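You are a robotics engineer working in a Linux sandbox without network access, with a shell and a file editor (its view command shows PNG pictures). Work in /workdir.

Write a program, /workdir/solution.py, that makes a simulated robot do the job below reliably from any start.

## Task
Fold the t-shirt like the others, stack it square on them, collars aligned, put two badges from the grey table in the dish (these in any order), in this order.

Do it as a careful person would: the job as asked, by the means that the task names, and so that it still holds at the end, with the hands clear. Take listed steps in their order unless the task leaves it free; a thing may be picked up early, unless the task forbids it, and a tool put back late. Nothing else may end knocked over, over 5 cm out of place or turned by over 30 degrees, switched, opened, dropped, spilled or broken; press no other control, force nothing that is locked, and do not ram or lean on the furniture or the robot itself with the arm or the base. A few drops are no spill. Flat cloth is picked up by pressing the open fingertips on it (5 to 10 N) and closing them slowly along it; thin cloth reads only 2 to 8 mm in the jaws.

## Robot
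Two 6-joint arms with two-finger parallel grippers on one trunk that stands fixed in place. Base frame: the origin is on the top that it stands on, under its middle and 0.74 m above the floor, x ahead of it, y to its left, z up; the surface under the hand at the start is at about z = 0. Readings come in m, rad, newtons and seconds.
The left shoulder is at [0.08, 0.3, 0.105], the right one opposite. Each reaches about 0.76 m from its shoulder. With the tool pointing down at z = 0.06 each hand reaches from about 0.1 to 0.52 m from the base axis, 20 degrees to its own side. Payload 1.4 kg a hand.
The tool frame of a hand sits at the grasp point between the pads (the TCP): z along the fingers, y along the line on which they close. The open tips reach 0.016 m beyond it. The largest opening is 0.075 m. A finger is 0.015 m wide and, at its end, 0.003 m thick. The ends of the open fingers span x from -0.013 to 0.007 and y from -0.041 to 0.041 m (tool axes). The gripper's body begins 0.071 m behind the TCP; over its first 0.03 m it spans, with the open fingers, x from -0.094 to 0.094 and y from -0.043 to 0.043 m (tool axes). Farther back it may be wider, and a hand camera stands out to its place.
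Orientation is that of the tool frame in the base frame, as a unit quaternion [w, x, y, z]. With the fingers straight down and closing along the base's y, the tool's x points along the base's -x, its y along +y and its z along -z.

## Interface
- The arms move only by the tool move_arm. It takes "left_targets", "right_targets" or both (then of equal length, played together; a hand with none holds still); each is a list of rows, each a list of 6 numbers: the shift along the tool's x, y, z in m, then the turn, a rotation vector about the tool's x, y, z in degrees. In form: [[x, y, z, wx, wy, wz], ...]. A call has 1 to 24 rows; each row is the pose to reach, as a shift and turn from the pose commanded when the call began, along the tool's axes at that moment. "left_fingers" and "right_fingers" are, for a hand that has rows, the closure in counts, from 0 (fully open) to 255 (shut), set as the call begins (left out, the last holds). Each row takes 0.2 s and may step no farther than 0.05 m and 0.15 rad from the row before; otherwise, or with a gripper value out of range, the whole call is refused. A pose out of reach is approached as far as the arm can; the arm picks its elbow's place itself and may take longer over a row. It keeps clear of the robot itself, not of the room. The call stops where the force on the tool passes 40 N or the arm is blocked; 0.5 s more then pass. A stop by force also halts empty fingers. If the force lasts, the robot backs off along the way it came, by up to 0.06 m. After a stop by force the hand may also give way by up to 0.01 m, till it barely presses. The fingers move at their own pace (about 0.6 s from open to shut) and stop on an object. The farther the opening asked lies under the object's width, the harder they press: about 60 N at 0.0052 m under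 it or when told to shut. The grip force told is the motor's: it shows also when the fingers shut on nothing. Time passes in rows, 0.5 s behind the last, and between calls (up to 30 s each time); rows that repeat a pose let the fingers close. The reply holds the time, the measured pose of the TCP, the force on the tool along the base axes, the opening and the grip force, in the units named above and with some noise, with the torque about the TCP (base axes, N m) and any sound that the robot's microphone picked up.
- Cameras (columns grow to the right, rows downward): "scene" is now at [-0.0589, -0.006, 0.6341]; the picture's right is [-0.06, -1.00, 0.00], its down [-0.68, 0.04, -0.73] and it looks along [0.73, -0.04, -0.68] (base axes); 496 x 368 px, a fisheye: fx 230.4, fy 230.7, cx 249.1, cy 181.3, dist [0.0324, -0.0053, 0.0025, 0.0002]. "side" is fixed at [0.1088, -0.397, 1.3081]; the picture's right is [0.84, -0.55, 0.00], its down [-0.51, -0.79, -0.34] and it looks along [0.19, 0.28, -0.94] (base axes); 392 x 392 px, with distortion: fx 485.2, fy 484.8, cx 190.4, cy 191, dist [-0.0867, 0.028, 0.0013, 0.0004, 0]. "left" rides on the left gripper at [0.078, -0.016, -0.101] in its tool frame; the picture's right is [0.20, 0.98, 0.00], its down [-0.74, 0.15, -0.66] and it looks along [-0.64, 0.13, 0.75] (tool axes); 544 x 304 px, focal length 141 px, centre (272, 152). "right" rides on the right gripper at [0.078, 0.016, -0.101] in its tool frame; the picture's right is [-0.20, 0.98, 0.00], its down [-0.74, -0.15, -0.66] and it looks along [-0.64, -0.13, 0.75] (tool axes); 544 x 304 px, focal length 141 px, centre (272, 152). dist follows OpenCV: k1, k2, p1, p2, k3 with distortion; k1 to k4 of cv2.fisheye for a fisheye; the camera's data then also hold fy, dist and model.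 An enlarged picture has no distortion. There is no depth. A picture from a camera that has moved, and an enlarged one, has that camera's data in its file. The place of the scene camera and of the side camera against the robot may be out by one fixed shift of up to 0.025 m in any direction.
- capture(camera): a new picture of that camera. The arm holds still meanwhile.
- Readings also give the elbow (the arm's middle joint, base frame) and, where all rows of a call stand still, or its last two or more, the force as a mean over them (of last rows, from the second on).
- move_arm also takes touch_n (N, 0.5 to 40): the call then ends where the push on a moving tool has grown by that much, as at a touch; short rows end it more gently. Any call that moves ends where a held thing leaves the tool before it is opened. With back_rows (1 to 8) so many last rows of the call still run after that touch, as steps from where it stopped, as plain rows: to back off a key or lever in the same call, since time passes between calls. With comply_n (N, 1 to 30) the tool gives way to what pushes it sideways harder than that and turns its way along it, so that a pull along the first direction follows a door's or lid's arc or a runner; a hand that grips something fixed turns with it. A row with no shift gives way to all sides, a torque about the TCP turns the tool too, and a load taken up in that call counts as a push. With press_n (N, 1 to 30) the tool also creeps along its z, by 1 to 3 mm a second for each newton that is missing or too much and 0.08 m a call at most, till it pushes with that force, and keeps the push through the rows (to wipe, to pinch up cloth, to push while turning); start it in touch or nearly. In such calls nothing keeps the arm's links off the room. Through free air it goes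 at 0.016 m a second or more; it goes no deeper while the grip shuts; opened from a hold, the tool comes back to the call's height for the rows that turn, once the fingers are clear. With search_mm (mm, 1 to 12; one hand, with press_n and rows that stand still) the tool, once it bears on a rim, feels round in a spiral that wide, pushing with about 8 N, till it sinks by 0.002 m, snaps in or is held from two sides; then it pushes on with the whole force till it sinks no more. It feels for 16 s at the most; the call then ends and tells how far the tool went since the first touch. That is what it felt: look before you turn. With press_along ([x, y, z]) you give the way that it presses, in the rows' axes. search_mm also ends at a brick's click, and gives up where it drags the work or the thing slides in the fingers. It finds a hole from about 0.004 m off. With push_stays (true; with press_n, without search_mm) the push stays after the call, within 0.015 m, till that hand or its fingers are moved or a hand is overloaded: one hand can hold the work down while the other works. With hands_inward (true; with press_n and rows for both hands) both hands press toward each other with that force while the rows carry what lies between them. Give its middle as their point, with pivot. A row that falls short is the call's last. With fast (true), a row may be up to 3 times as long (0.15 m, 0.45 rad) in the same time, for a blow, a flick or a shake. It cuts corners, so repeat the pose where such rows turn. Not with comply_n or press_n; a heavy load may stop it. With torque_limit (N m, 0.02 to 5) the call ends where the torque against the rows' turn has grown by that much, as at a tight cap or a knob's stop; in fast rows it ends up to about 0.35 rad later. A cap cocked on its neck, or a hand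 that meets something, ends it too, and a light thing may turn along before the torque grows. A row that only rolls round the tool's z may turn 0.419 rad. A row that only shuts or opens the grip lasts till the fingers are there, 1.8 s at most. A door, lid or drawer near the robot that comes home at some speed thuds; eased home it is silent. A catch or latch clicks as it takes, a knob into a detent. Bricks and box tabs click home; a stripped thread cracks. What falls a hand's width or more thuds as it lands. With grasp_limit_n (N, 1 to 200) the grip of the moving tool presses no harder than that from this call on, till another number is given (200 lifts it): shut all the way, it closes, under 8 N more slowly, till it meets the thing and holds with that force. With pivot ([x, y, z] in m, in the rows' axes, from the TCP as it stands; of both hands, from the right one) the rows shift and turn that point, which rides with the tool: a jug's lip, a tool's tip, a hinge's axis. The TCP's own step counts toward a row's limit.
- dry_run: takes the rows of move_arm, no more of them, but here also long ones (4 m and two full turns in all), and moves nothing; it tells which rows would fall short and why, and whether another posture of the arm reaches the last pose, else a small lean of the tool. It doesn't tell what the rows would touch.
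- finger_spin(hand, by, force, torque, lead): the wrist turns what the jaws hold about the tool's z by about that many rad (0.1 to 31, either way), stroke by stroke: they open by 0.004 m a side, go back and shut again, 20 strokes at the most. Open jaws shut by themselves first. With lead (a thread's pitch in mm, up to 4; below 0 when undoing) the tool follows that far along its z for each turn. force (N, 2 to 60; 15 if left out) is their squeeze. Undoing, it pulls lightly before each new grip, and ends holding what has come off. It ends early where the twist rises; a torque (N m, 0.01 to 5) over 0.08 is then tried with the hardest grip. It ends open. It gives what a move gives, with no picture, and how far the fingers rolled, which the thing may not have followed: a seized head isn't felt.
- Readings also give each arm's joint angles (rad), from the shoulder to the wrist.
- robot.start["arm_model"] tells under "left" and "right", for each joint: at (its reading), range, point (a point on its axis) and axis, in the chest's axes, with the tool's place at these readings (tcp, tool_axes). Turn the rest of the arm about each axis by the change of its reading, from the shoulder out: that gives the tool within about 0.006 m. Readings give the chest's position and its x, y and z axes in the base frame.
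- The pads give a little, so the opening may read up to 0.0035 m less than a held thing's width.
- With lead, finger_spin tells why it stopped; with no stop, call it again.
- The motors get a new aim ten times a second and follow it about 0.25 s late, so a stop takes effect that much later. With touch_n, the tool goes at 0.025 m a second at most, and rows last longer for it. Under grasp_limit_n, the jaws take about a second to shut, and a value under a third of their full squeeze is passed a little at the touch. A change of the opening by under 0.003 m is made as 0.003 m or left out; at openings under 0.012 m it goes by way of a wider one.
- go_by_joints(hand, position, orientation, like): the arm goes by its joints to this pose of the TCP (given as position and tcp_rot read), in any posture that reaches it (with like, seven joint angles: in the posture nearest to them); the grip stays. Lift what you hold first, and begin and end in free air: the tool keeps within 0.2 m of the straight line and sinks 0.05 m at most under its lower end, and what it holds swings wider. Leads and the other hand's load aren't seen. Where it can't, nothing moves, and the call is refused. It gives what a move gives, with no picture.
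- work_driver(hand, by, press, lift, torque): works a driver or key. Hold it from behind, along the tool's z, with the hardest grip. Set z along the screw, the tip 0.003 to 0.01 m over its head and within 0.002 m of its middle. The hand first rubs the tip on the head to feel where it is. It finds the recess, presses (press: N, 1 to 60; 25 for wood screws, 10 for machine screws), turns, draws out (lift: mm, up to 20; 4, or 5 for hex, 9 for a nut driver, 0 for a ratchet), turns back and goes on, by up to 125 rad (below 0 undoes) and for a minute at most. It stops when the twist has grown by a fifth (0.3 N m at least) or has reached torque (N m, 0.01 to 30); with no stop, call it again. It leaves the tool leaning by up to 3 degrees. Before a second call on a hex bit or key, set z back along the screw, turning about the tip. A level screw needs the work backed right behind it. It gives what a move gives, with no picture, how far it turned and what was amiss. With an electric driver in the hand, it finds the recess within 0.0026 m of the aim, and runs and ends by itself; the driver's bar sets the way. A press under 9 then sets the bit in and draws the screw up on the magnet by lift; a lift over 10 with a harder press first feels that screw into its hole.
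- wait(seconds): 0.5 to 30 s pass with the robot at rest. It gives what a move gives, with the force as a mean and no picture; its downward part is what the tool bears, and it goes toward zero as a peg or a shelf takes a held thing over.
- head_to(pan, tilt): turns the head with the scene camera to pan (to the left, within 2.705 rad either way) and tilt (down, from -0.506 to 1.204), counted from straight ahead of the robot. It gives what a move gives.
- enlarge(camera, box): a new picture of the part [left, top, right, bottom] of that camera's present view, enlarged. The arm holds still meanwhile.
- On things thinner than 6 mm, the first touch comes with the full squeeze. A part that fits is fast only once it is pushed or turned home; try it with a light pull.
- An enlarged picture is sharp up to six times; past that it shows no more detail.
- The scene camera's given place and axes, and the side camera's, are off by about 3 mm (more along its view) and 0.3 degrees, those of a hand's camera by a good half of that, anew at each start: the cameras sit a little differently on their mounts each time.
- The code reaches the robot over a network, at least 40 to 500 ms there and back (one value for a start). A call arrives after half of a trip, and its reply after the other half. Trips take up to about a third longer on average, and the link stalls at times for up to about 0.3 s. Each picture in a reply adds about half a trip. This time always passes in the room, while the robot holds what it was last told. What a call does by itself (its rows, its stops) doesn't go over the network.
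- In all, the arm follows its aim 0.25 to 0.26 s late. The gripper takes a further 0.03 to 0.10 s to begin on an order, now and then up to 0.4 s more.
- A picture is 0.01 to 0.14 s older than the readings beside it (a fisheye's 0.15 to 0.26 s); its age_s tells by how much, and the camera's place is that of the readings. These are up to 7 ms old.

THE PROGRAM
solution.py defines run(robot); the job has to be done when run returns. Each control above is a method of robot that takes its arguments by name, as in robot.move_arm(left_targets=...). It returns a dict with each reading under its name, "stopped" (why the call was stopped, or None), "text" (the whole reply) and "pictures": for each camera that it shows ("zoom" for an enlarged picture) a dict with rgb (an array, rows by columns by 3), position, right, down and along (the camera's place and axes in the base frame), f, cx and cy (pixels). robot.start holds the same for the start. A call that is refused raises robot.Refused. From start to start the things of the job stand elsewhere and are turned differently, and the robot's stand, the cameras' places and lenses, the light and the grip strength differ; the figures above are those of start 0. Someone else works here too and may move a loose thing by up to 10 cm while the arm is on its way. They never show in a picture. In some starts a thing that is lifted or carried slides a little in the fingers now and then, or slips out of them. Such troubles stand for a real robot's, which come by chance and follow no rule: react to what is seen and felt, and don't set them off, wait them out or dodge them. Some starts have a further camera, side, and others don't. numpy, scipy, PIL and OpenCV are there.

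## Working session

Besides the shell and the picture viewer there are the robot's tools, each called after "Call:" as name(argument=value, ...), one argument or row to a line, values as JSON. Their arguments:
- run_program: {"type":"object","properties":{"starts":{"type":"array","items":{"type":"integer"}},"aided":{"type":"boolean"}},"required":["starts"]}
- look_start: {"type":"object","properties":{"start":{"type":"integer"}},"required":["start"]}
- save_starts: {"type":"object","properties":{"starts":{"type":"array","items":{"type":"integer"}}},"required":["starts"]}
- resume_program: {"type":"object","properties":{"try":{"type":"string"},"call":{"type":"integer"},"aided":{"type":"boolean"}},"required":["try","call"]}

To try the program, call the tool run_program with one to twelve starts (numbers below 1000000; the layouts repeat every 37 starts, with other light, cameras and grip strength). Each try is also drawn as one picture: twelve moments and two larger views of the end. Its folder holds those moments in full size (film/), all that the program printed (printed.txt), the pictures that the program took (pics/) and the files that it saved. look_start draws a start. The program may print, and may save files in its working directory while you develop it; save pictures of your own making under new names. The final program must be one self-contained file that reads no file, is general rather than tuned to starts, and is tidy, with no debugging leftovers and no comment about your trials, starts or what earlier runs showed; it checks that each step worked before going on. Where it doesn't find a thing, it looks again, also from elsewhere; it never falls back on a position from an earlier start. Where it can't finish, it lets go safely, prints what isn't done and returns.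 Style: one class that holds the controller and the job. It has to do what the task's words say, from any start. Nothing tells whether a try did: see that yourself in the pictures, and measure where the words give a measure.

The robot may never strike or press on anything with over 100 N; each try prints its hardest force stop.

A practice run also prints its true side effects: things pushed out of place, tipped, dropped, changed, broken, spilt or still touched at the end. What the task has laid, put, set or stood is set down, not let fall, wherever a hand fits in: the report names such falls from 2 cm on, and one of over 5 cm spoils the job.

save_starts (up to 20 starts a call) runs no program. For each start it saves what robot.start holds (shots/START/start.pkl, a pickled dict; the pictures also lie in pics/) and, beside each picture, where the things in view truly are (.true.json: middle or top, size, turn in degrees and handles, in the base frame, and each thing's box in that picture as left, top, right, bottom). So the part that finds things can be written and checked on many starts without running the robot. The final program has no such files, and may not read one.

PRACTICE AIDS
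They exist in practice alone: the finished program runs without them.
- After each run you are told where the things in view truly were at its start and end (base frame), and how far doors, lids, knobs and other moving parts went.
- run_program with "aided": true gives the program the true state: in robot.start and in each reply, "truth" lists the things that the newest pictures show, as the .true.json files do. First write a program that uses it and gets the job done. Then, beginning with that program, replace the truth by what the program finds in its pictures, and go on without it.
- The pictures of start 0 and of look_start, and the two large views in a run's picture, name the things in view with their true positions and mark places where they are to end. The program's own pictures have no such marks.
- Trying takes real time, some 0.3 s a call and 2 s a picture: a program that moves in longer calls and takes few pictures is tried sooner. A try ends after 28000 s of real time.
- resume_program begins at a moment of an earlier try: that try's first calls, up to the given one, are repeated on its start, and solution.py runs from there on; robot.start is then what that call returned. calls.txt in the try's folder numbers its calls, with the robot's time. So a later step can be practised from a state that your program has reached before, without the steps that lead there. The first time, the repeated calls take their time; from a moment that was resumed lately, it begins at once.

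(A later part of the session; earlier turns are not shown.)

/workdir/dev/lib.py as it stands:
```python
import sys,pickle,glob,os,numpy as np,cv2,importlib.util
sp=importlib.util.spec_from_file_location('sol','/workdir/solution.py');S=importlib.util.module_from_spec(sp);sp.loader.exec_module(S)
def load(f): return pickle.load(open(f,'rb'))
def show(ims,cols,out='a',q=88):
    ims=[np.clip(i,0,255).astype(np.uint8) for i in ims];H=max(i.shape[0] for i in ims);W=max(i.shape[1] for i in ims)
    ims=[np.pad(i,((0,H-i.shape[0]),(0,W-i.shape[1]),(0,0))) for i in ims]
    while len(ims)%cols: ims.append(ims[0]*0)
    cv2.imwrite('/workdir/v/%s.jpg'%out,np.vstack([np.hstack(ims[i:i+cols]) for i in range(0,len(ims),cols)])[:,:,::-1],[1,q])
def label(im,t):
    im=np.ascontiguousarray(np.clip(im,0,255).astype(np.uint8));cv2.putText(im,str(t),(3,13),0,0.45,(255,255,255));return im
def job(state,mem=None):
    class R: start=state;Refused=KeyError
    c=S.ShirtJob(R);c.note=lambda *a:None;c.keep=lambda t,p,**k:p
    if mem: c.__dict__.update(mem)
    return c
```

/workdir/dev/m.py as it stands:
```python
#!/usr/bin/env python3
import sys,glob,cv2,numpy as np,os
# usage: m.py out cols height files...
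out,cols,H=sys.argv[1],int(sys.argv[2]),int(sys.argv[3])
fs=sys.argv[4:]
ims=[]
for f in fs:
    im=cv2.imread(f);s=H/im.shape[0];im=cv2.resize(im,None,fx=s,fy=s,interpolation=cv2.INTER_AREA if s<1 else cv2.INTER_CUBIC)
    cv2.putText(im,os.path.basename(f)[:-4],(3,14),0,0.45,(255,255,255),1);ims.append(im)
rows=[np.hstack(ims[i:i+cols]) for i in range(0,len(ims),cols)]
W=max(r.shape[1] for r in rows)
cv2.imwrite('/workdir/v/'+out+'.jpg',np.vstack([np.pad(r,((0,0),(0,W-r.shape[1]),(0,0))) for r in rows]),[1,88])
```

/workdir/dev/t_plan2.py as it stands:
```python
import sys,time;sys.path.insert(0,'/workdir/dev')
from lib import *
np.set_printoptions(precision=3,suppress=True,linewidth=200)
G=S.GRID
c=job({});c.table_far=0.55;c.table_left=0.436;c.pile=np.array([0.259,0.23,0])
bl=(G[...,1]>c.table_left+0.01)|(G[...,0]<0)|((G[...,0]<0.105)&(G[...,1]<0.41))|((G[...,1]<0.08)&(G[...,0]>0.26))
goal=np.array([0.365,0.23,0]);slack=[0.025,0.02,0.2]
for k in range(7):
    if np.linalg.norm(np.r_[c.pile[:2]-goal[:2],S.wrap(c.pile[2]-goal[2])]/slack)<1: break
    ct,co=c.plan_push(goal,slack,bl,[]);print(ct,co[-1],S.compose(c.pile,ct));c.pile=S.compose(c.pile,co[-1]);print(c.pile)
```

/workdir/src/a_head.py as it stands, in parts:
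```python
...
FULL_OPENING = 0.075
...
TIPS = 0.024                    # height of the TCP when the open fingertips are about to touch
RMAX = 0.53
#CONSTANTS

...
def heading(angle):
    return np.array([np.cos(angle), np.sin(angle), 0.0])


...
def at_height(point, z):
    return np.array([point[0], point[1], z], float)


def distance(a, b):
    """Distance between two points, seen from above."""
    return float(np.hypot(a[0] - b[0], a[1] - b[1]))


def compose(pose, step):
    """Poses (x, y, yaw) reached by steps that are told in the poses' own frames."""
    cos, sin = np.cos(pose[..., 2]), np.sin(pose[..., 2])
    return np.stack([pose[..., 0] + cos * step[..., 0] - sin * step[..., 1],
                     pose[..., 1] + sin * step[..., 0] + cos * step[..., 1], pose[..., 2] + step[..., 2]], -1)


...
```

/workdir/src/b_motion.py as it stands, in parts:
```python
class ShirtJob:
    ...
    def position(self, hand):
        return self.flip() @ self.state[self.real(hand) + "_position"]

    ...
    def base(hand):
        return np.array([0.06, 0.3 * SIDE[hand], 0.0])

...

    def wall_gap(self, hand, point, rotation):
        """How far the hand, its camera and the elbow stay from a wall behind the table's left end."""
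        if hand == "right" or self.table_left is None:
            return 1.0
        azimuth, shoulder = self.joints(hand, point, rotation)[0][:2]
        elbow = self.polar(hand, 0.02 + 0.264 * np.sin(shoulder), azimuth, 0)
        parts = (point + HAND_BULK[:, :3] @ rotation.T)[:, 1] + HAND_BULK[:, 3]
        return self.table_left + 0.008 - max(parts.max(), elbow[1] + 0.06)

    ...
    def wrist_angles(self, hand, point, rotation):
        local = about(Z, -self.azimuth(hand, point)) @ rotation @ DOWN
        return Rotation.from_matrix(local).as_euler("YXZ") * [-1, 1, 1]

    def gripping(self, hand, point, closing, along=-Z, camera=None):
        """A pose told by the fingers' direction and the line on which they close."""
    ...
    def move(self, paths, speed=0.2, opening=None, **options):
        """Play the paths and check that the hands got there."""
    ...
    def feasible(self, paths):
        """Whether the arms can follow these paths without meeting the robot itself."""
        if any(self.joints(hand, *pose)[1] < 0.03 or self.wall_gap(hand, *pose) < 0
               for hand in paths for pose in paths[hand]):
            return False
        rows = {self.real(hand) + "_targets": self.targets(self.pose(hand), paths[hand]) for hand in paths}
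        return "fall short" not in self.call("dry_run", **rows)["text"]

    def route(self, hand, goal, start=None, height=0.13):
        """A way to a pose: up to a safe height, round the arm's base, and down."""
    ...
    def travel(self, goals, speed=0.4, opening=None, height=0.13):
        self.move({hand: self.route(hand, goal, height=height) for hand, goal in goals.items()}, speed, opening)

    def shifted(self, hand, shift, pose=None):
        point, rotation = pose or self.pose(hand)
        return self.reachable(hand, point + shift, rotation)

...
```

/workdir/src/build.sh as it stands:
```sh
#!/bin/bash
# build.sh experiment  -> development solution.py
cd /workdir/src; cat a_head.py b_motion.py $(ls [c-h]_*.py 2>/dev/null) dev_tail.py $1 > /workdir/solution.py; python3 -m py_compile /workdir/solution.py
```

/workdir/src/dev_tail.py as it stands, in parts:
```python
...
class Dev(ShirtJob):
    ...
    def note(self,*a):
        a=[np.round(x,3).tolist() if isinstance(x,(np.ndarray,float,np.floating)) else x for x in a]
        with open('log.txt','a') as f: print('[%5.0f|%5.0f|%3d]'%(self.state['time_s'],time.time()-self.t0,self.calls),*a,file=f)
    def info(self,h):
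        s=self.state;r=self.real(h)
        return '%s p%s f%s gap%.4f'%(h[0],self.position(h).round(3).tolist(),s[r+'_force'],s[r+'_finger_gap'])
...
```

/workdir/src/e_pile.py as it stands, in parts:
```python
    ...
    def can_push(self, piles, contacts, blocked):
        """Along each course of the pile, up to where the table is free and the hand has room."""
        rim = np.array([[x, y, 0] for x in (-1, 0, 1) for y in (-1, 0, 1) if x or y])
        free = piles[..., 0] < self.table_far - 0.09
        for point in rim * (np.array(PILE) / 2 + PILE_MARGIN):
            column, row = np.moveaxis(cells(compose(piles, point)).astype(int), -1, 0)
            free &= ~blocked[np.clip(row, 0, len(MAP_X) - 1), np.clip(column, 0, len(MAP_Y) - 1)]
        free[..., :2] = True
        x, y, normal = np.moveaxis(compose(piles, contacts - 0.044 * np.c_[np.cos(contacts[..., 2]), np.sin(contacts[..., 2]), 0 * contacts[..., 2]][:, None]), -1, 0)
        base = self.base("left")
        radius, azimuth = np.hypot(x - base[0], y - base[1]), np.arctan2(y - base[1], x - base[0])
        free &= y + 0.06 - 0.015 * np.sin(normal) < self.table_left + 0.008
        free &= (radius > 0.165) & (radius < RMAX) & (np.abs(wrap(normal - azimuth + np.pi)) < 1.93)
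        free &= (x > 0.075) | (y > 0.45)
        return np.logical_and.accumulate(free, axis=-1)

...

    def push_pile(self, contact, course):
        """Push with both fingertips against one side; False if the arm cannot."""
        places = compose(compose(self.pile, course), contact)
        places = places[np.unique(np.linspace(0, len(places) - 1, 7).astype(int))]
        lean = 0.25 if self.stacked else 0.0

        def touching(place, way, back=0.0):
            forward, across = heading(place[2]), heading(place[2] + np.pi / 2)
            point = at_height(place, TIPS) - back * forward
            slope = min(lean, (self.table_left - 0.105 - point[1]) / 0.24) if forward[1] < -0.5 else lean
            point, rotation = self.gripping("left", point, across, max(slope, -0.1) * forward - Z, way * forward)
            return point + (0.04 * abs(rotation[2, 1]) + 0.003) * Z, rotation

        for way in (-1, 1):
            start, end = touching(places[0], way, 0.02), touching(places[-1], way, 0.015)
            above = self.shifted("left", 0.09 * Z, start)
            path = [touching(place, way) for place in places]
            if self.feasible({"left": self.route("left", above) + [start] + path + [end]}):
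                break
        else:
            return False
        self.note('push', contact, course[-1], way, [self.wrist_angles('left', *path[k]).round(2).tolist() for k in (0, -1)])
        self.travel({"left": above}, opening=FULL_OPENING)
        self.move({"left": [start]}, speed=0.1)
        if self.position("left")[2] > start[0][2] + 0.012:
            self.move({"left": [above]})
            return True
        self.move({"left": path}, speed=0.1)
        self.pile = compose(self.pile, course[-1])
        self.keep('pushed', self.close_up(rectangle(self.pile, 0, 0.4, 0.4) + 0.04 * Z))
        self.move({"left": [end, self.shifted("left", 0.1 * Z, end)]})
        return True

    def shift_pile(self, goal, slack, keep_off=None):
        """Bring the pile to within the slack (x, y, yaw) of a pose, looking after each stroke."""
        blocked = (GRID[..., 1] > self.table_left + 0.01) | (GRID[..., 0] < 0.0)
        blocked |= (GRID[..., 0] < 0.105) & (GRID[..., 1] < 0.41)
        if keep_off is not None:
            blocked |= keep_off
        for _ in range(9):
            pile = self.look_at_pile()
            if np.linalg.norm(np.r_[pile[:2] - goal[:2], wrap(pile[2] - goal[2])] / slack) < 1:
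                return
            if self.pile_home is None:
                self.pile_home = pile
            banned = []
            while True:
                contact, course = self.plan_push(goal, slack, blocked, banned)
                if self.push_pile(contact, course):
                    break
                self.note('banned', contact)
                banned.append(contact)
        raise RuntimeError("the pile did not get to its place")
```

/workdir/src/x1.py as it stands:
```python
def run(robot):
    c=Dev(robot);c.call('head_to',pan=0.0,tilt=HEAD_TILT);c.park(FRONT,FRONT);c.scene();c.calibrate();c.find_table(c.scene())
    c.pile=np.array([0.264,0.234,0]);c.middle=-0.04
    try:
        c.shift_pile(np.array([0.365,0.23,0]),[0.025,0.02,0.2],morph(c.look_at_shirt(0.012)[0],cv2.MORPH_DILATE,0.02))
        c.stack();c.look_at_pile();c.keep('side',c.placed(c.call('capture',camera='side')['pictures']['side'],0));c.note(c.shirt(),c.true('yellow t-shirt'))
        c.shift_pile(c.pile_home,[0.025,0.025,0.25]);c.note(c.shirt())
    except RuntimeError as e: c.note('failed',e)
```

```bash
cd /workdir; python3 - <<'EOF'
p='src/e_pile.py';s=open(p).read()
a=s.index("        x, y, normal = np.moveaxis(compose(piles, contacts");b=s.index("        base = self.base(\"left\")")
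s=s[:a]+"        x, y, normal = np.moveaxis(compose(piles, compose(contacts, np.array([-0.044, 0, 0]))), -1, 0)\n"+s[b:]
s=s.replace("RMAX","0.53")
a=s.index("    def push_pile");b=s.index("    def shift_pile")
s=s[:a]+'''    def push_pile(self, contact, course):
        """Push with both fingertips against one side, their straight edges ahead; False if the arm cannot."""
        places = compose(compose(self.pile, course), contact)
        places = places[np.unique(np.linspace(0, len(places) - 1, 7).astype(int))]

        def touching(place, back=0.0):
            forward, across = heading(place[2]), heading(place[2] + np.pi / 2)
            for lean in (0.25, 0.15, 0.05, -0.05):
                point, rotation = self.gripping("left", at_height(place, TIPS) - back * forward, across,
                                                lean * forward - Z, forward)
                if self.wall_gap("left", point, rotation) > 0.005 and self.wrist_radius("left", point, rotation) > 0.165:
                    break
            return point + (0.04 * abs(rotation[2, 1]) + 0.003) * Z, rotation

        start, end = touching(places[0], 0.02), touching(places[-1], 0.015)
        above = self.shifted("left", 0.07 * Z, start)
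        path = [touching(place) for place in places]
        if not self.feasible({"left": self.route("left", above) + [start] + path + [end]}):
            return False
        self.note('push', contact, course[-1], [self.wrist_angles('left', *path[k]).round(2).tolist() for k in (0, -1)])
        self.travel({"left": above}, opening=FULL_OPENING)
        self.move({"left": [start]}, speed=0.1)
        if self.position("left")[2] > start[0][2] + 0.012:
            self.move({"left": [above]})
            return True
        self.move({"left": path}, speed=0.1)
        self.pile = compose(self.pile, course[-1])
        self.move({"left": [end, self.shifted("left", 0.08 * Z, end)]})
        return True

'''+s[b:]
open(p,'w').write(s)
p='src/b_motion.py';s=open(p).read()
s=s.replace('''    def wall_gap(''','''    def wrist_radius(self, hand, point, rotation):
        return distance(point - rotation @ [0.044, 0.0, 0.1665], self.base(hand))

    def wall_gap(''')
open(p,'w').write(s)
p='src/a_head.py';s=open(p).read()
s=s.replace("RMAX = 0.53\n","")
open(p,'w').write(s)
EOF
sed -i 's/\[0.365,0.23,0\]),\[0.025,0.02,0.2\]/[0.365,0.22,0]),[0.03,0.03,0.25]/' src/x1.py; src/build.sh x1.py; cat src/x1.py
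```

```text
def run(robot):
    c=Dev(robot);c.call('head_to',pan=0.0,tilt=HEAD_TILT);c.park(FRONT,FRONT);c.scene();c.calibrate();c.find_table(c.scene())
    c.pile=np.array([0.264,0.234,0]);c.middle=-0.04
    try:
        c.shift_pile(np.array([0.365,0.22,0]),[0.03,0.03,0.25],morph(c.look_at_shirt(0.012)[0],cv2.MORPH_DILATE,0.02))
        c.stack();c.look_at_pile();c.keep('side',c.placed(c.call('capture',camera='side')['pictures']['side'],0));c.note(c.shirt(),c.true('yellow t-shirt'))
        c.shift_pile(c.pile_home,[0.025,0.025,0.25]);c.note(c.shirt())
    except RuntimeError as e: c.note('failed',e)
```

Call:
resume_program(
  try="027_start34",
  call=90,
  aided=true,
)

```text
start 34: the program ran to its end; ended at 162 s after 16 calls; force stops 0; side effects: none; picture: runs/035_start34/film.png
truly, at the start (base frame, m): yellow t-shirt middle [0.311, -0.186, 0.022], its own corners (two of the hem, then the upper outer ends) [[0.364, -0.17, 0.003], [0.306, -0.191, 0.002], [0.287, -0.12, 0.001], [0.338, -0.306, 0.002]], the middle of its top edge [0.26, -0.214, 0.002], 22% lying open; badge middle [0.397, -0.503, 0.008], turned 148.0 degrees; badge dish top [0.072, -0.529, 0.004], turned 22.0 degrees; badge middle [0.393, -0.348, 0.008], turned 13.0 degrees; dish middle [0.072, -0.529, 0.015], turned 22.0 degrees; folded yellow t-shirt middle [0.264, 0.234, 0.052], turned 90.0 degrees; folded yellow t-shirt middle [0.256, 0.229, 0.031], turned 91.0 degrees; folded yellow t-shirt middle [0.264, 0.237, 0.01], turned 89.0 degrees; fire extinguisher middle [0.801, 0.359, 0.07], turned 0.0 degrees
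truly, at the end (base frame, m): yellow t-shirt middle [0.388, -0.035, 0.016], its own corners (two of the hem, then the upper outer ends) [[0.332, 0.03, 0.027], [0.331, -0.039, 0.016], [0.378, -0.044, 0.015], [0.374, 0.023, 0.007]], the middle of its top edge [0.295, -0.037, 0.002], 28% lying open; badge middle [0.397, -0.503, 0.008], turned 148.0 degrees; badge dish top [0.072, -0.529, 0.004], turned 22.0 degrees; badge middle [0.393, -0.348, 0.008], turned 13.0 degrees; folded yellow t-shirt middle [0.241, 0.233, 0.052], turned 91.0 degrees; folded yellow t-shirt middle [0.233, 0.227, 0.031], turned 92.0 degrees; folded yellow t-shirt middle [0.24, 0.235, 0.01], turned 89.0 degrees; dish middle [0.072, -0.529, 0.015], turned 22.0 degrees
```

```bash
cd /workdir; d=runs/$(ls runs | tail -1); echo $d; cat $d/log.txt; python3 dev/m.py a 4 360 $d/k*.jpg
```

```text
runs/035_start34
[  152|    7|  9] pile seen [0.26, 0.232, 0.034] 0.775 [(0.264, 0.237, -0.02), (0.256, 0.229, 0.02), (0.264, 0.234, 0.0)]
[  152|   10| 10] push [0.119, 0.044, 3.142] [-0.018, -0.008, 0.0] [[-0.24, -0.02, 0.09], [-0.24, -0.03, 0.12]]
[  162|   15| 16] pile seen [0.237, 0.23, 0.03] 0.775 [(0.24, 0.235, -0.02), (0.233, 0.227, 0.03), (0.241, 0.233, 0.02)]
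[  162|   16| 16] failed no way was found to slide the pile
```

View /workdir/v/a.jpg

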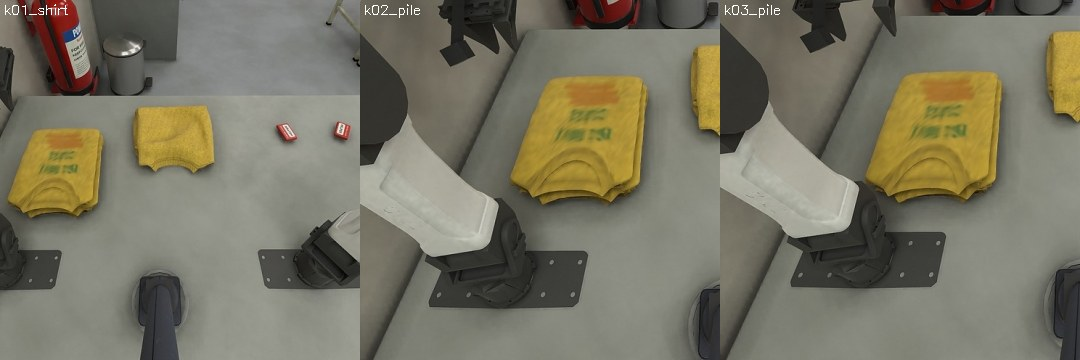

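```bash
cd /workdir; python3 - <<'EOF'
p='src/e_pile.py';s=open(p).read()
s=s.replace("free &= y + 0.06 - 0.015 * np.sin(normal) < self.table_left + 0.008","free &= y + 0.052 < self.table_left")
s=s.replace("for lean in (0.25, 0.15, 0.05, -0.05):","for lean in np.arange(0.25, -0.16, -0.05):")
open(p,'w').write(s)
EOF
src/build.sh x1.py; sed -i 's/0.365,0.23/0.365,0.22/; s/slack=\[0.025,0.02,0.2\]/slack=[0.03,0.03,0.25]/' dev/t_plan2.py; python3 dev/t_plan2.py
```

```text
[0.    0.102 4.712] [-0.008 -0.039  0.2  ] [0.259 0.332 4.712]
[0.251 0.191 0.2  ]
[-0.119 -0.034  0.   ] [0.096 0.029 0.18 ] [0.141 0.134 0.2  ]
[0.339 0.238 0.38 ]
[0.001 0.102 4.712] [ 0.01  -0.039 -0.28 ] [0.302 0.333 5.092]
[0.363 0.206 0.1  ]
```

Call:
resume_program(
  try="027_start34",
  call=90,
  aided=true,
)

```text
start 34: the program ran to its end; ended at 170 s after 20 calls; force stops 1, the hardest at 48 N; side effects: none; picture: runs/036_start34/film.png
truly, at the start (base frame, m): yellow t-shirt middle [0.311, -0.186, 0.022], its own corners (two of the hem, then the upper outer ends) [[0.364, -0.17, 0.003], [0.306, -0.191, 0.002], [0.287, -0.12, 0.001], [0.338, -0.306, 0.002]], the middle of its top edge [0.26, -0.214, 0.002], 22% lying open; badge middle [0.397, -0.503, 0.008], turned 148.0 degrees; badge dish top [0.072, -0.529, 0.004], turned 22.0 degrees; badge middle [0.393, -0.348, 0.008], turned 13.0 degrees; dish middle [0.072, -0.529, 0.015], turned 22.0 degrees; folded yellow t-shirt middle [0.264, 0.234, 0.052], turned 90.0 degrees; folded yellow t-shirt middle [0.256, 0.229, 0.031], turned 91.0 degrees; folded yellow t-shirt middle [0.264, 0.237, 0.01], turned 89.0 degrees; fire extinguisher middle [0.801, 0.359, 0.07], turned 0.0 degrees
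truly, at the end (base frame, m): yellow t-shirt middle [0.388, -0.035, 0.016], its own corners (two of the hem, then the upper outer ends) [[0.332, 0.03, 0.027], [0.331, -0.039, 0.016], [0.378, -0.044, 0.015], [0.374, 0.023, 0.007]], the middle of its top edge [0.295, -0.037, 0.002], 28% lying open; badge middle [0.397, -0.503, 0.008], turned 148.0 degrees; badge dish top [0.072, -0.529, 0.004], turned 22.0 degrees; badge middle [0.393, -0.348, 0.008], turned 13.0 degrees; folded yellow t-shirt middle [0.262, 0.183, 0.031], turned 103.0 degrees; folded yellow t-shirt middle [0.265, 0.189, 0.01], turned 101.0 degrees; folded yellow t-shirt middle [0.267, 0.194, 0.052], turned 102.0 degrees; dish middle [0.072, -0.529, 0.015], turned 22.0 degrees
```

```bash
cd /workdir; d=runs/$(ls runs | tail -1); echo $d; cat $d/log.txt; python3 dev/m.py a 4 360 $d/k*.jpg
```

```text
runs/036_start34
[  152|    7|  9] pile seen [0.259, 0.23, 0.0] 0.675 [(0.264, 0.237, -0.02), (0.256, 0.229, 0.02), (0.264, 0.234, 0.0)]
[  152|    8| 10] push [0.0, 0.102, 4.712] [-0.008, -0.039, 0.2] [[0.01, 0.05, 1.41], [0.04, -0.14, 1.82]]
[  163|   16| 16] pile seen [0.26, 0.189, 0.221] 0.75 [(0.262, 0.188, 0.19), (0.258, 0.183, 0.23), (0.264, 0.193, 0.21)]
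[  163|   16| 17] push [-0.119, -0.044, 0.0] [0.092, 0.038, 0.18] [[0.06, 0.24, -1.84], [0.13, 0.21, -2.11]]
[  170|   21| 20] stop l p[0.155, 0.122, 0.022] f[-3.4, 2.5, 15.3] gap0.0745
[  170|   21| 20] failed the arm stopped: stopped in row 6 (left hand): the force on the tool passed its limit at 48 N (the readings are from after the stop); the commanded pose is now the measured one
```

View /workdir/v/a.jpg

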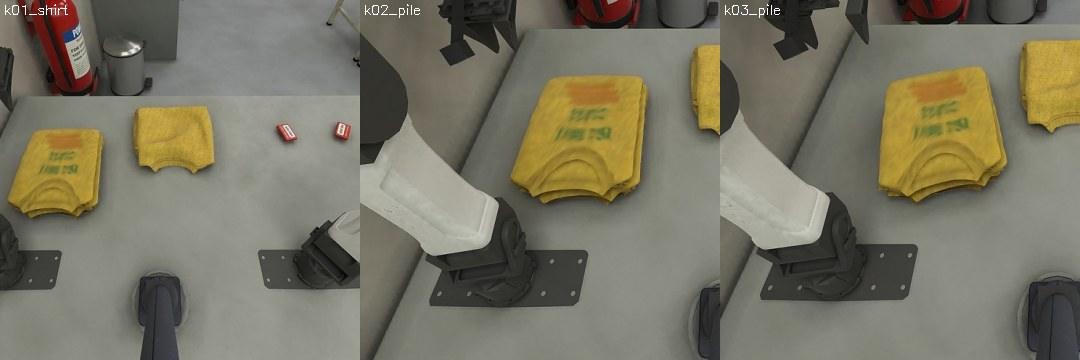

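```bash
cd /workdir; python3 - <<'EOF'
p='src/e_pile.py';s=open(p).read()
s=s.replace("np.arange(0.25, -0.16, -0.05)","np.arange(0.1, -0.16, -0.05)").replace("abs(rotation[2, 1]) + 0.003) * Z","abs(rotation[2, 1]) + 0.008) * Z")
s=s.replace('''        self.move({"left": path}, speed=0.1)
''','''        self.note(self.info('left'))
        self.move({"left": path}, speed=0.1)
        self.note(self.info('left'))
''')
open(p,'w').write(s)
EOF
src/build.sh x1.py
```

```text
(no output)
```

Call:
resume_program(
  try="027_start34",
  call=90,
  aided=true,
)

```text
start 34: the program ran to its end; ended at 246 s after 68 calls; force stops 0; side effects: none; picture: runs/037_start34/film.png
truly, at the start (base frame, m): yellow t-shirt middle [0.311, -0.186, 0.022], its own corners (two of the hem, then the upper outer ends) [[0.364, -0.17, 0.003], [0.306, -0.191, 0.002], [0.287, -0.12, 0.001], [0.338, -0.306, 0.002]], the middle of its top edge [0.26, -0.214, 0.002], 22% lying open; badge middle [0.397, -0.503, 0.008], turned 148.0 degrees; badge dish top [0.072, -0.529, 0.004], turned 22.0 degrees; badge middle [0.393, -0.348, 0.008], turned 13.0 degrees; dish middle [0.072, -0.529, 0.015], turned 22.0 degrees; folded yellow t-shirt middle [0.264, 0.234, 0.052], turned 90.0 degrees; folded yellow t-shirt middle [0.256, 0.229, 0.031], turned 91.0 degrees; folded yellow t-shirt middle [0.264, 0.237, 0.01], turned 89.0 degrees; fire extinguisher middle [0.801, 0.359, 0.07], turned 0.0 degrees
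truly, at the end (base frame, m): yellow t-shirt middle [0.274, 0.222, 0.074], its own corners (two of the hem, then the upper outer ends) [[0.186, 0.302, 0.077], [0.167, 0.217, 0.078], [0.232, 0.204, 0.078], [0.261, 0.279, 0.068]], the middle of its top edge [0.172, 0.224, 0.077], 31% lying open; badge middle [0.397, -0.503, 0.008], turned 148.0 degrees; badge dish top [0.072, -0.529, 0.004], turned 22.0 degrees; badge middle [0.393, -0.348, 0.008], turned 13.0 degrees; folded yellow t-shirt middle [0.264, 0.223, 0.052], turned 86.0 degrees; folded yellow t-shirt middle [0.261, 0.221, 0.031], turned 88.0 degrees; folded yellow t-shirt middle [0.272, 0.218, 0.01], turned 87.0 degrees; dish middle [0.072, -0.529, 0.015], turned 22.0 degrees
```

```bash
cd /workdir; d=runs/$(ls runs | tail -1); echo $d; cat $d/log.txt; python3 dev/m.py a 4 360 $d/k*.jpg
```

```text
runs/037_start34
[  152|    7|  9] pile seen [0.259, 0.23, 0.002] 0.675 [(0.264, 0.237, -0.02), (0.256, 0.229, 0.02), (0.264, 0.234, 0.0)]
[  152|    8| 10] push [0.0, 0.102, 4.712] [-0.008, -0.039, 0.2] [[0.01, 0.05, 1.41], [0.03, -0.1, 1.83]]
[  157|   10| 12] l p[0.259, 0.354, 0.03] f[-0.9, -0.5, 2.0] gap0.0746
[  159|   12| 13] l p[0.23, 0.296, 0.032] f[2.3, 3.8, 1.2] gap0.0746
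[  163|   16| 16] pile seen [0.262, 0.193, 0.223] 0.75 [(0.264, 0.193, 0.19), (0.261, 0.188, 0.24), (0.266, 0.197, 0.21)]
[  163|   17| 17] push [-0.119, -0.034, 0.0] [0.077, 0.021, 0.144] [[0.03, 0.1, -1.86], [0.05, 0.09, -2.08]]
[  169|   19| 19] l p[0.136, 0.128, 0.033] f[-0.5, 0.1, 1.3] gap0.0746
[  171|   22| 20] l p[0.231, 0.155, 0.031] f[-3.0, 1.2, -1.1] gap0.0746
[  176|   26| 23] pile seen [0.332, 0.212, 0.218] 0.825 [(0.33, 0.21, 0.21), (0.332, 0.208, 0.24), (0.337, 0.217, 0.23)]
[  176|   26| 24] push [-0.0, 0.102, 4.712] [0.005, -0.019, -0.1] [[0.01, -0.05, 1.74], [0.01, -0.1, 1.71]]
[  180|   28| 26] l p[0.305, 0.33, 0.034] f[-1.1, -0.6, 1.2] gap0.0746
[  181|   30| 27] l p[0.329, 0.3, 0.029] f[-4.2, 0.6, 0.5] gap0.0746
[  185|   33| 30] pile seen [0.335, 0.195, 0.14] 0.825 [(0.332, 0.193, 0.12), (0.334, 0.189, 0.16), (0.34, 0.199, 0.14)]
[  185|   34| 31] push [-0.002, 0.102, 4.712] [0.003, -0.02, -0.06] [[0.02, -0.1, 1.73], [0.02, -0.1, 1.73]]
[  190|   36| 33] l p[0.315, 0.316, 0.033] f[0.3, 0.1, 1.9] gap0.0746
[  191|   37| 34] l p[0.33, 0.279, 0.032] f[-3.5, 0.5, 0.3] gap0.0746
[  195|   40| 37] pile seen [0.337, 0.176, 0.113] 0.825 [(0.334, 0.176, 0.09), (0.336, 0.17, 0.12), (0.343, 0.179, 0.09)]
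[  195|   40| 38] push [-0.044, -0.102, 1.571] [0.014, 0.037, -0.12] [[-0.08, 0.06, -0.7], [-0.06, 0.08, -0.92]]
[  199|   45| 40] l p[0.306, 0.051, 0.032] f[-1.1, 1.1, 2.7] gap0.0746
[  201|   55| 41] l p[0.301, 0.109, 0.03] f[3.0, -4.7, -0.4] gap0.0746
[  204|   60| 44] pile seen [0.351, 0.21, -0.059] 0.85 [(0.349, 0.214, -0.09), (0.352, 0.212, -0.07), (0.357, 0.212, -0.09)]
[  204|   62| 45] package [0.381, -0.036, 0.0] 0.02 0.208 0.209
[  217|  113| 49] pinch l p[0.461, 0.054, 0.024] f[-0.9, 1.2, 5.9] gap0.0065 r p[0.468, -0.112, 0.024] f[-2.5, 0.4, 1.3] gap0.0056
[  226|  175| 54] laid l p[0.447, 0.294, 0.095] f[-7.2, -0.3, -1.1] gap0.0053 r p[0.432, 0.116, 0.101] f[1.4, 0.9, 1.5] gap0.0054
[  236|  217| 59] pile seen [0.359, 0.222, -0.151] 0.75 [(0.349, 0.214, -0.09), (0.352, 0.212, -0.07), (0.357, 0.212, -0.09)]
[  236|  217| 60] [[0.28, 0.29, 0.08], [0.26, 0.21, 0.08], [0.32, 0.2, 0.08], [0.36, 0.27, 0.07], [0.27, 0.22, 0.08]] [{'name': 'yellow t-shirt', 'centre': [0.367, 0.211, 0.075], 'corners': [[0.272, 0.102, 0.065], [0.448, 0.105, 0.083], [0.47, 0.297, 0.078], [0.283, 0.336, 0.077]], 'top_z': 0.099, 'own_corners': [[0.282, 0.293, 0.078], [0.26, 0.209, 0.078], [0.324, 0.195, 0.078], [0.356, 0.269, 0.068]], 'lies_open': 0.31, 'neck': [0.266, 0.216, 0.078]}]
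[  236|  218| 61] pile seen [0.359, 0.222, -0.131] 0.75 [(0.349, 0.214, -0.09), (0.352, 0.212, -0.07), (0.357, 0.212, -0.09)]
[  236|  218| 62] push [0.119, 0.005, 3.142] [-0.1, -0.004, 0.08] [[-0.08, -0.01, 0.08], [-0.1, -0.02, 0.17]]
[  241|  221| 64] l p[0.497, 0.21, 0.029] f[-9.1, 2.5, -1.2] gap0.0750
[  243|  235| 65] l p[0.394, 0.224, 0.031] f[7.2, -1.3, 7.5] gap0.0750
[  246|  250| 68] pile seen [0.263, 0.232, -0.111] 0.55 [(0.272, 0.218, -0.05), (0.261, 0.221, -0.03), (0.264, 0.223, -0.07)]
[  246|  250| 68] [[0.19, 0.3, 0.08], [0.17, 0.22, 0.08], [0.23, 0.2, 0.08], [0.26, 0.28, 0.07], [0.17, 0.22, 0.08]]
```

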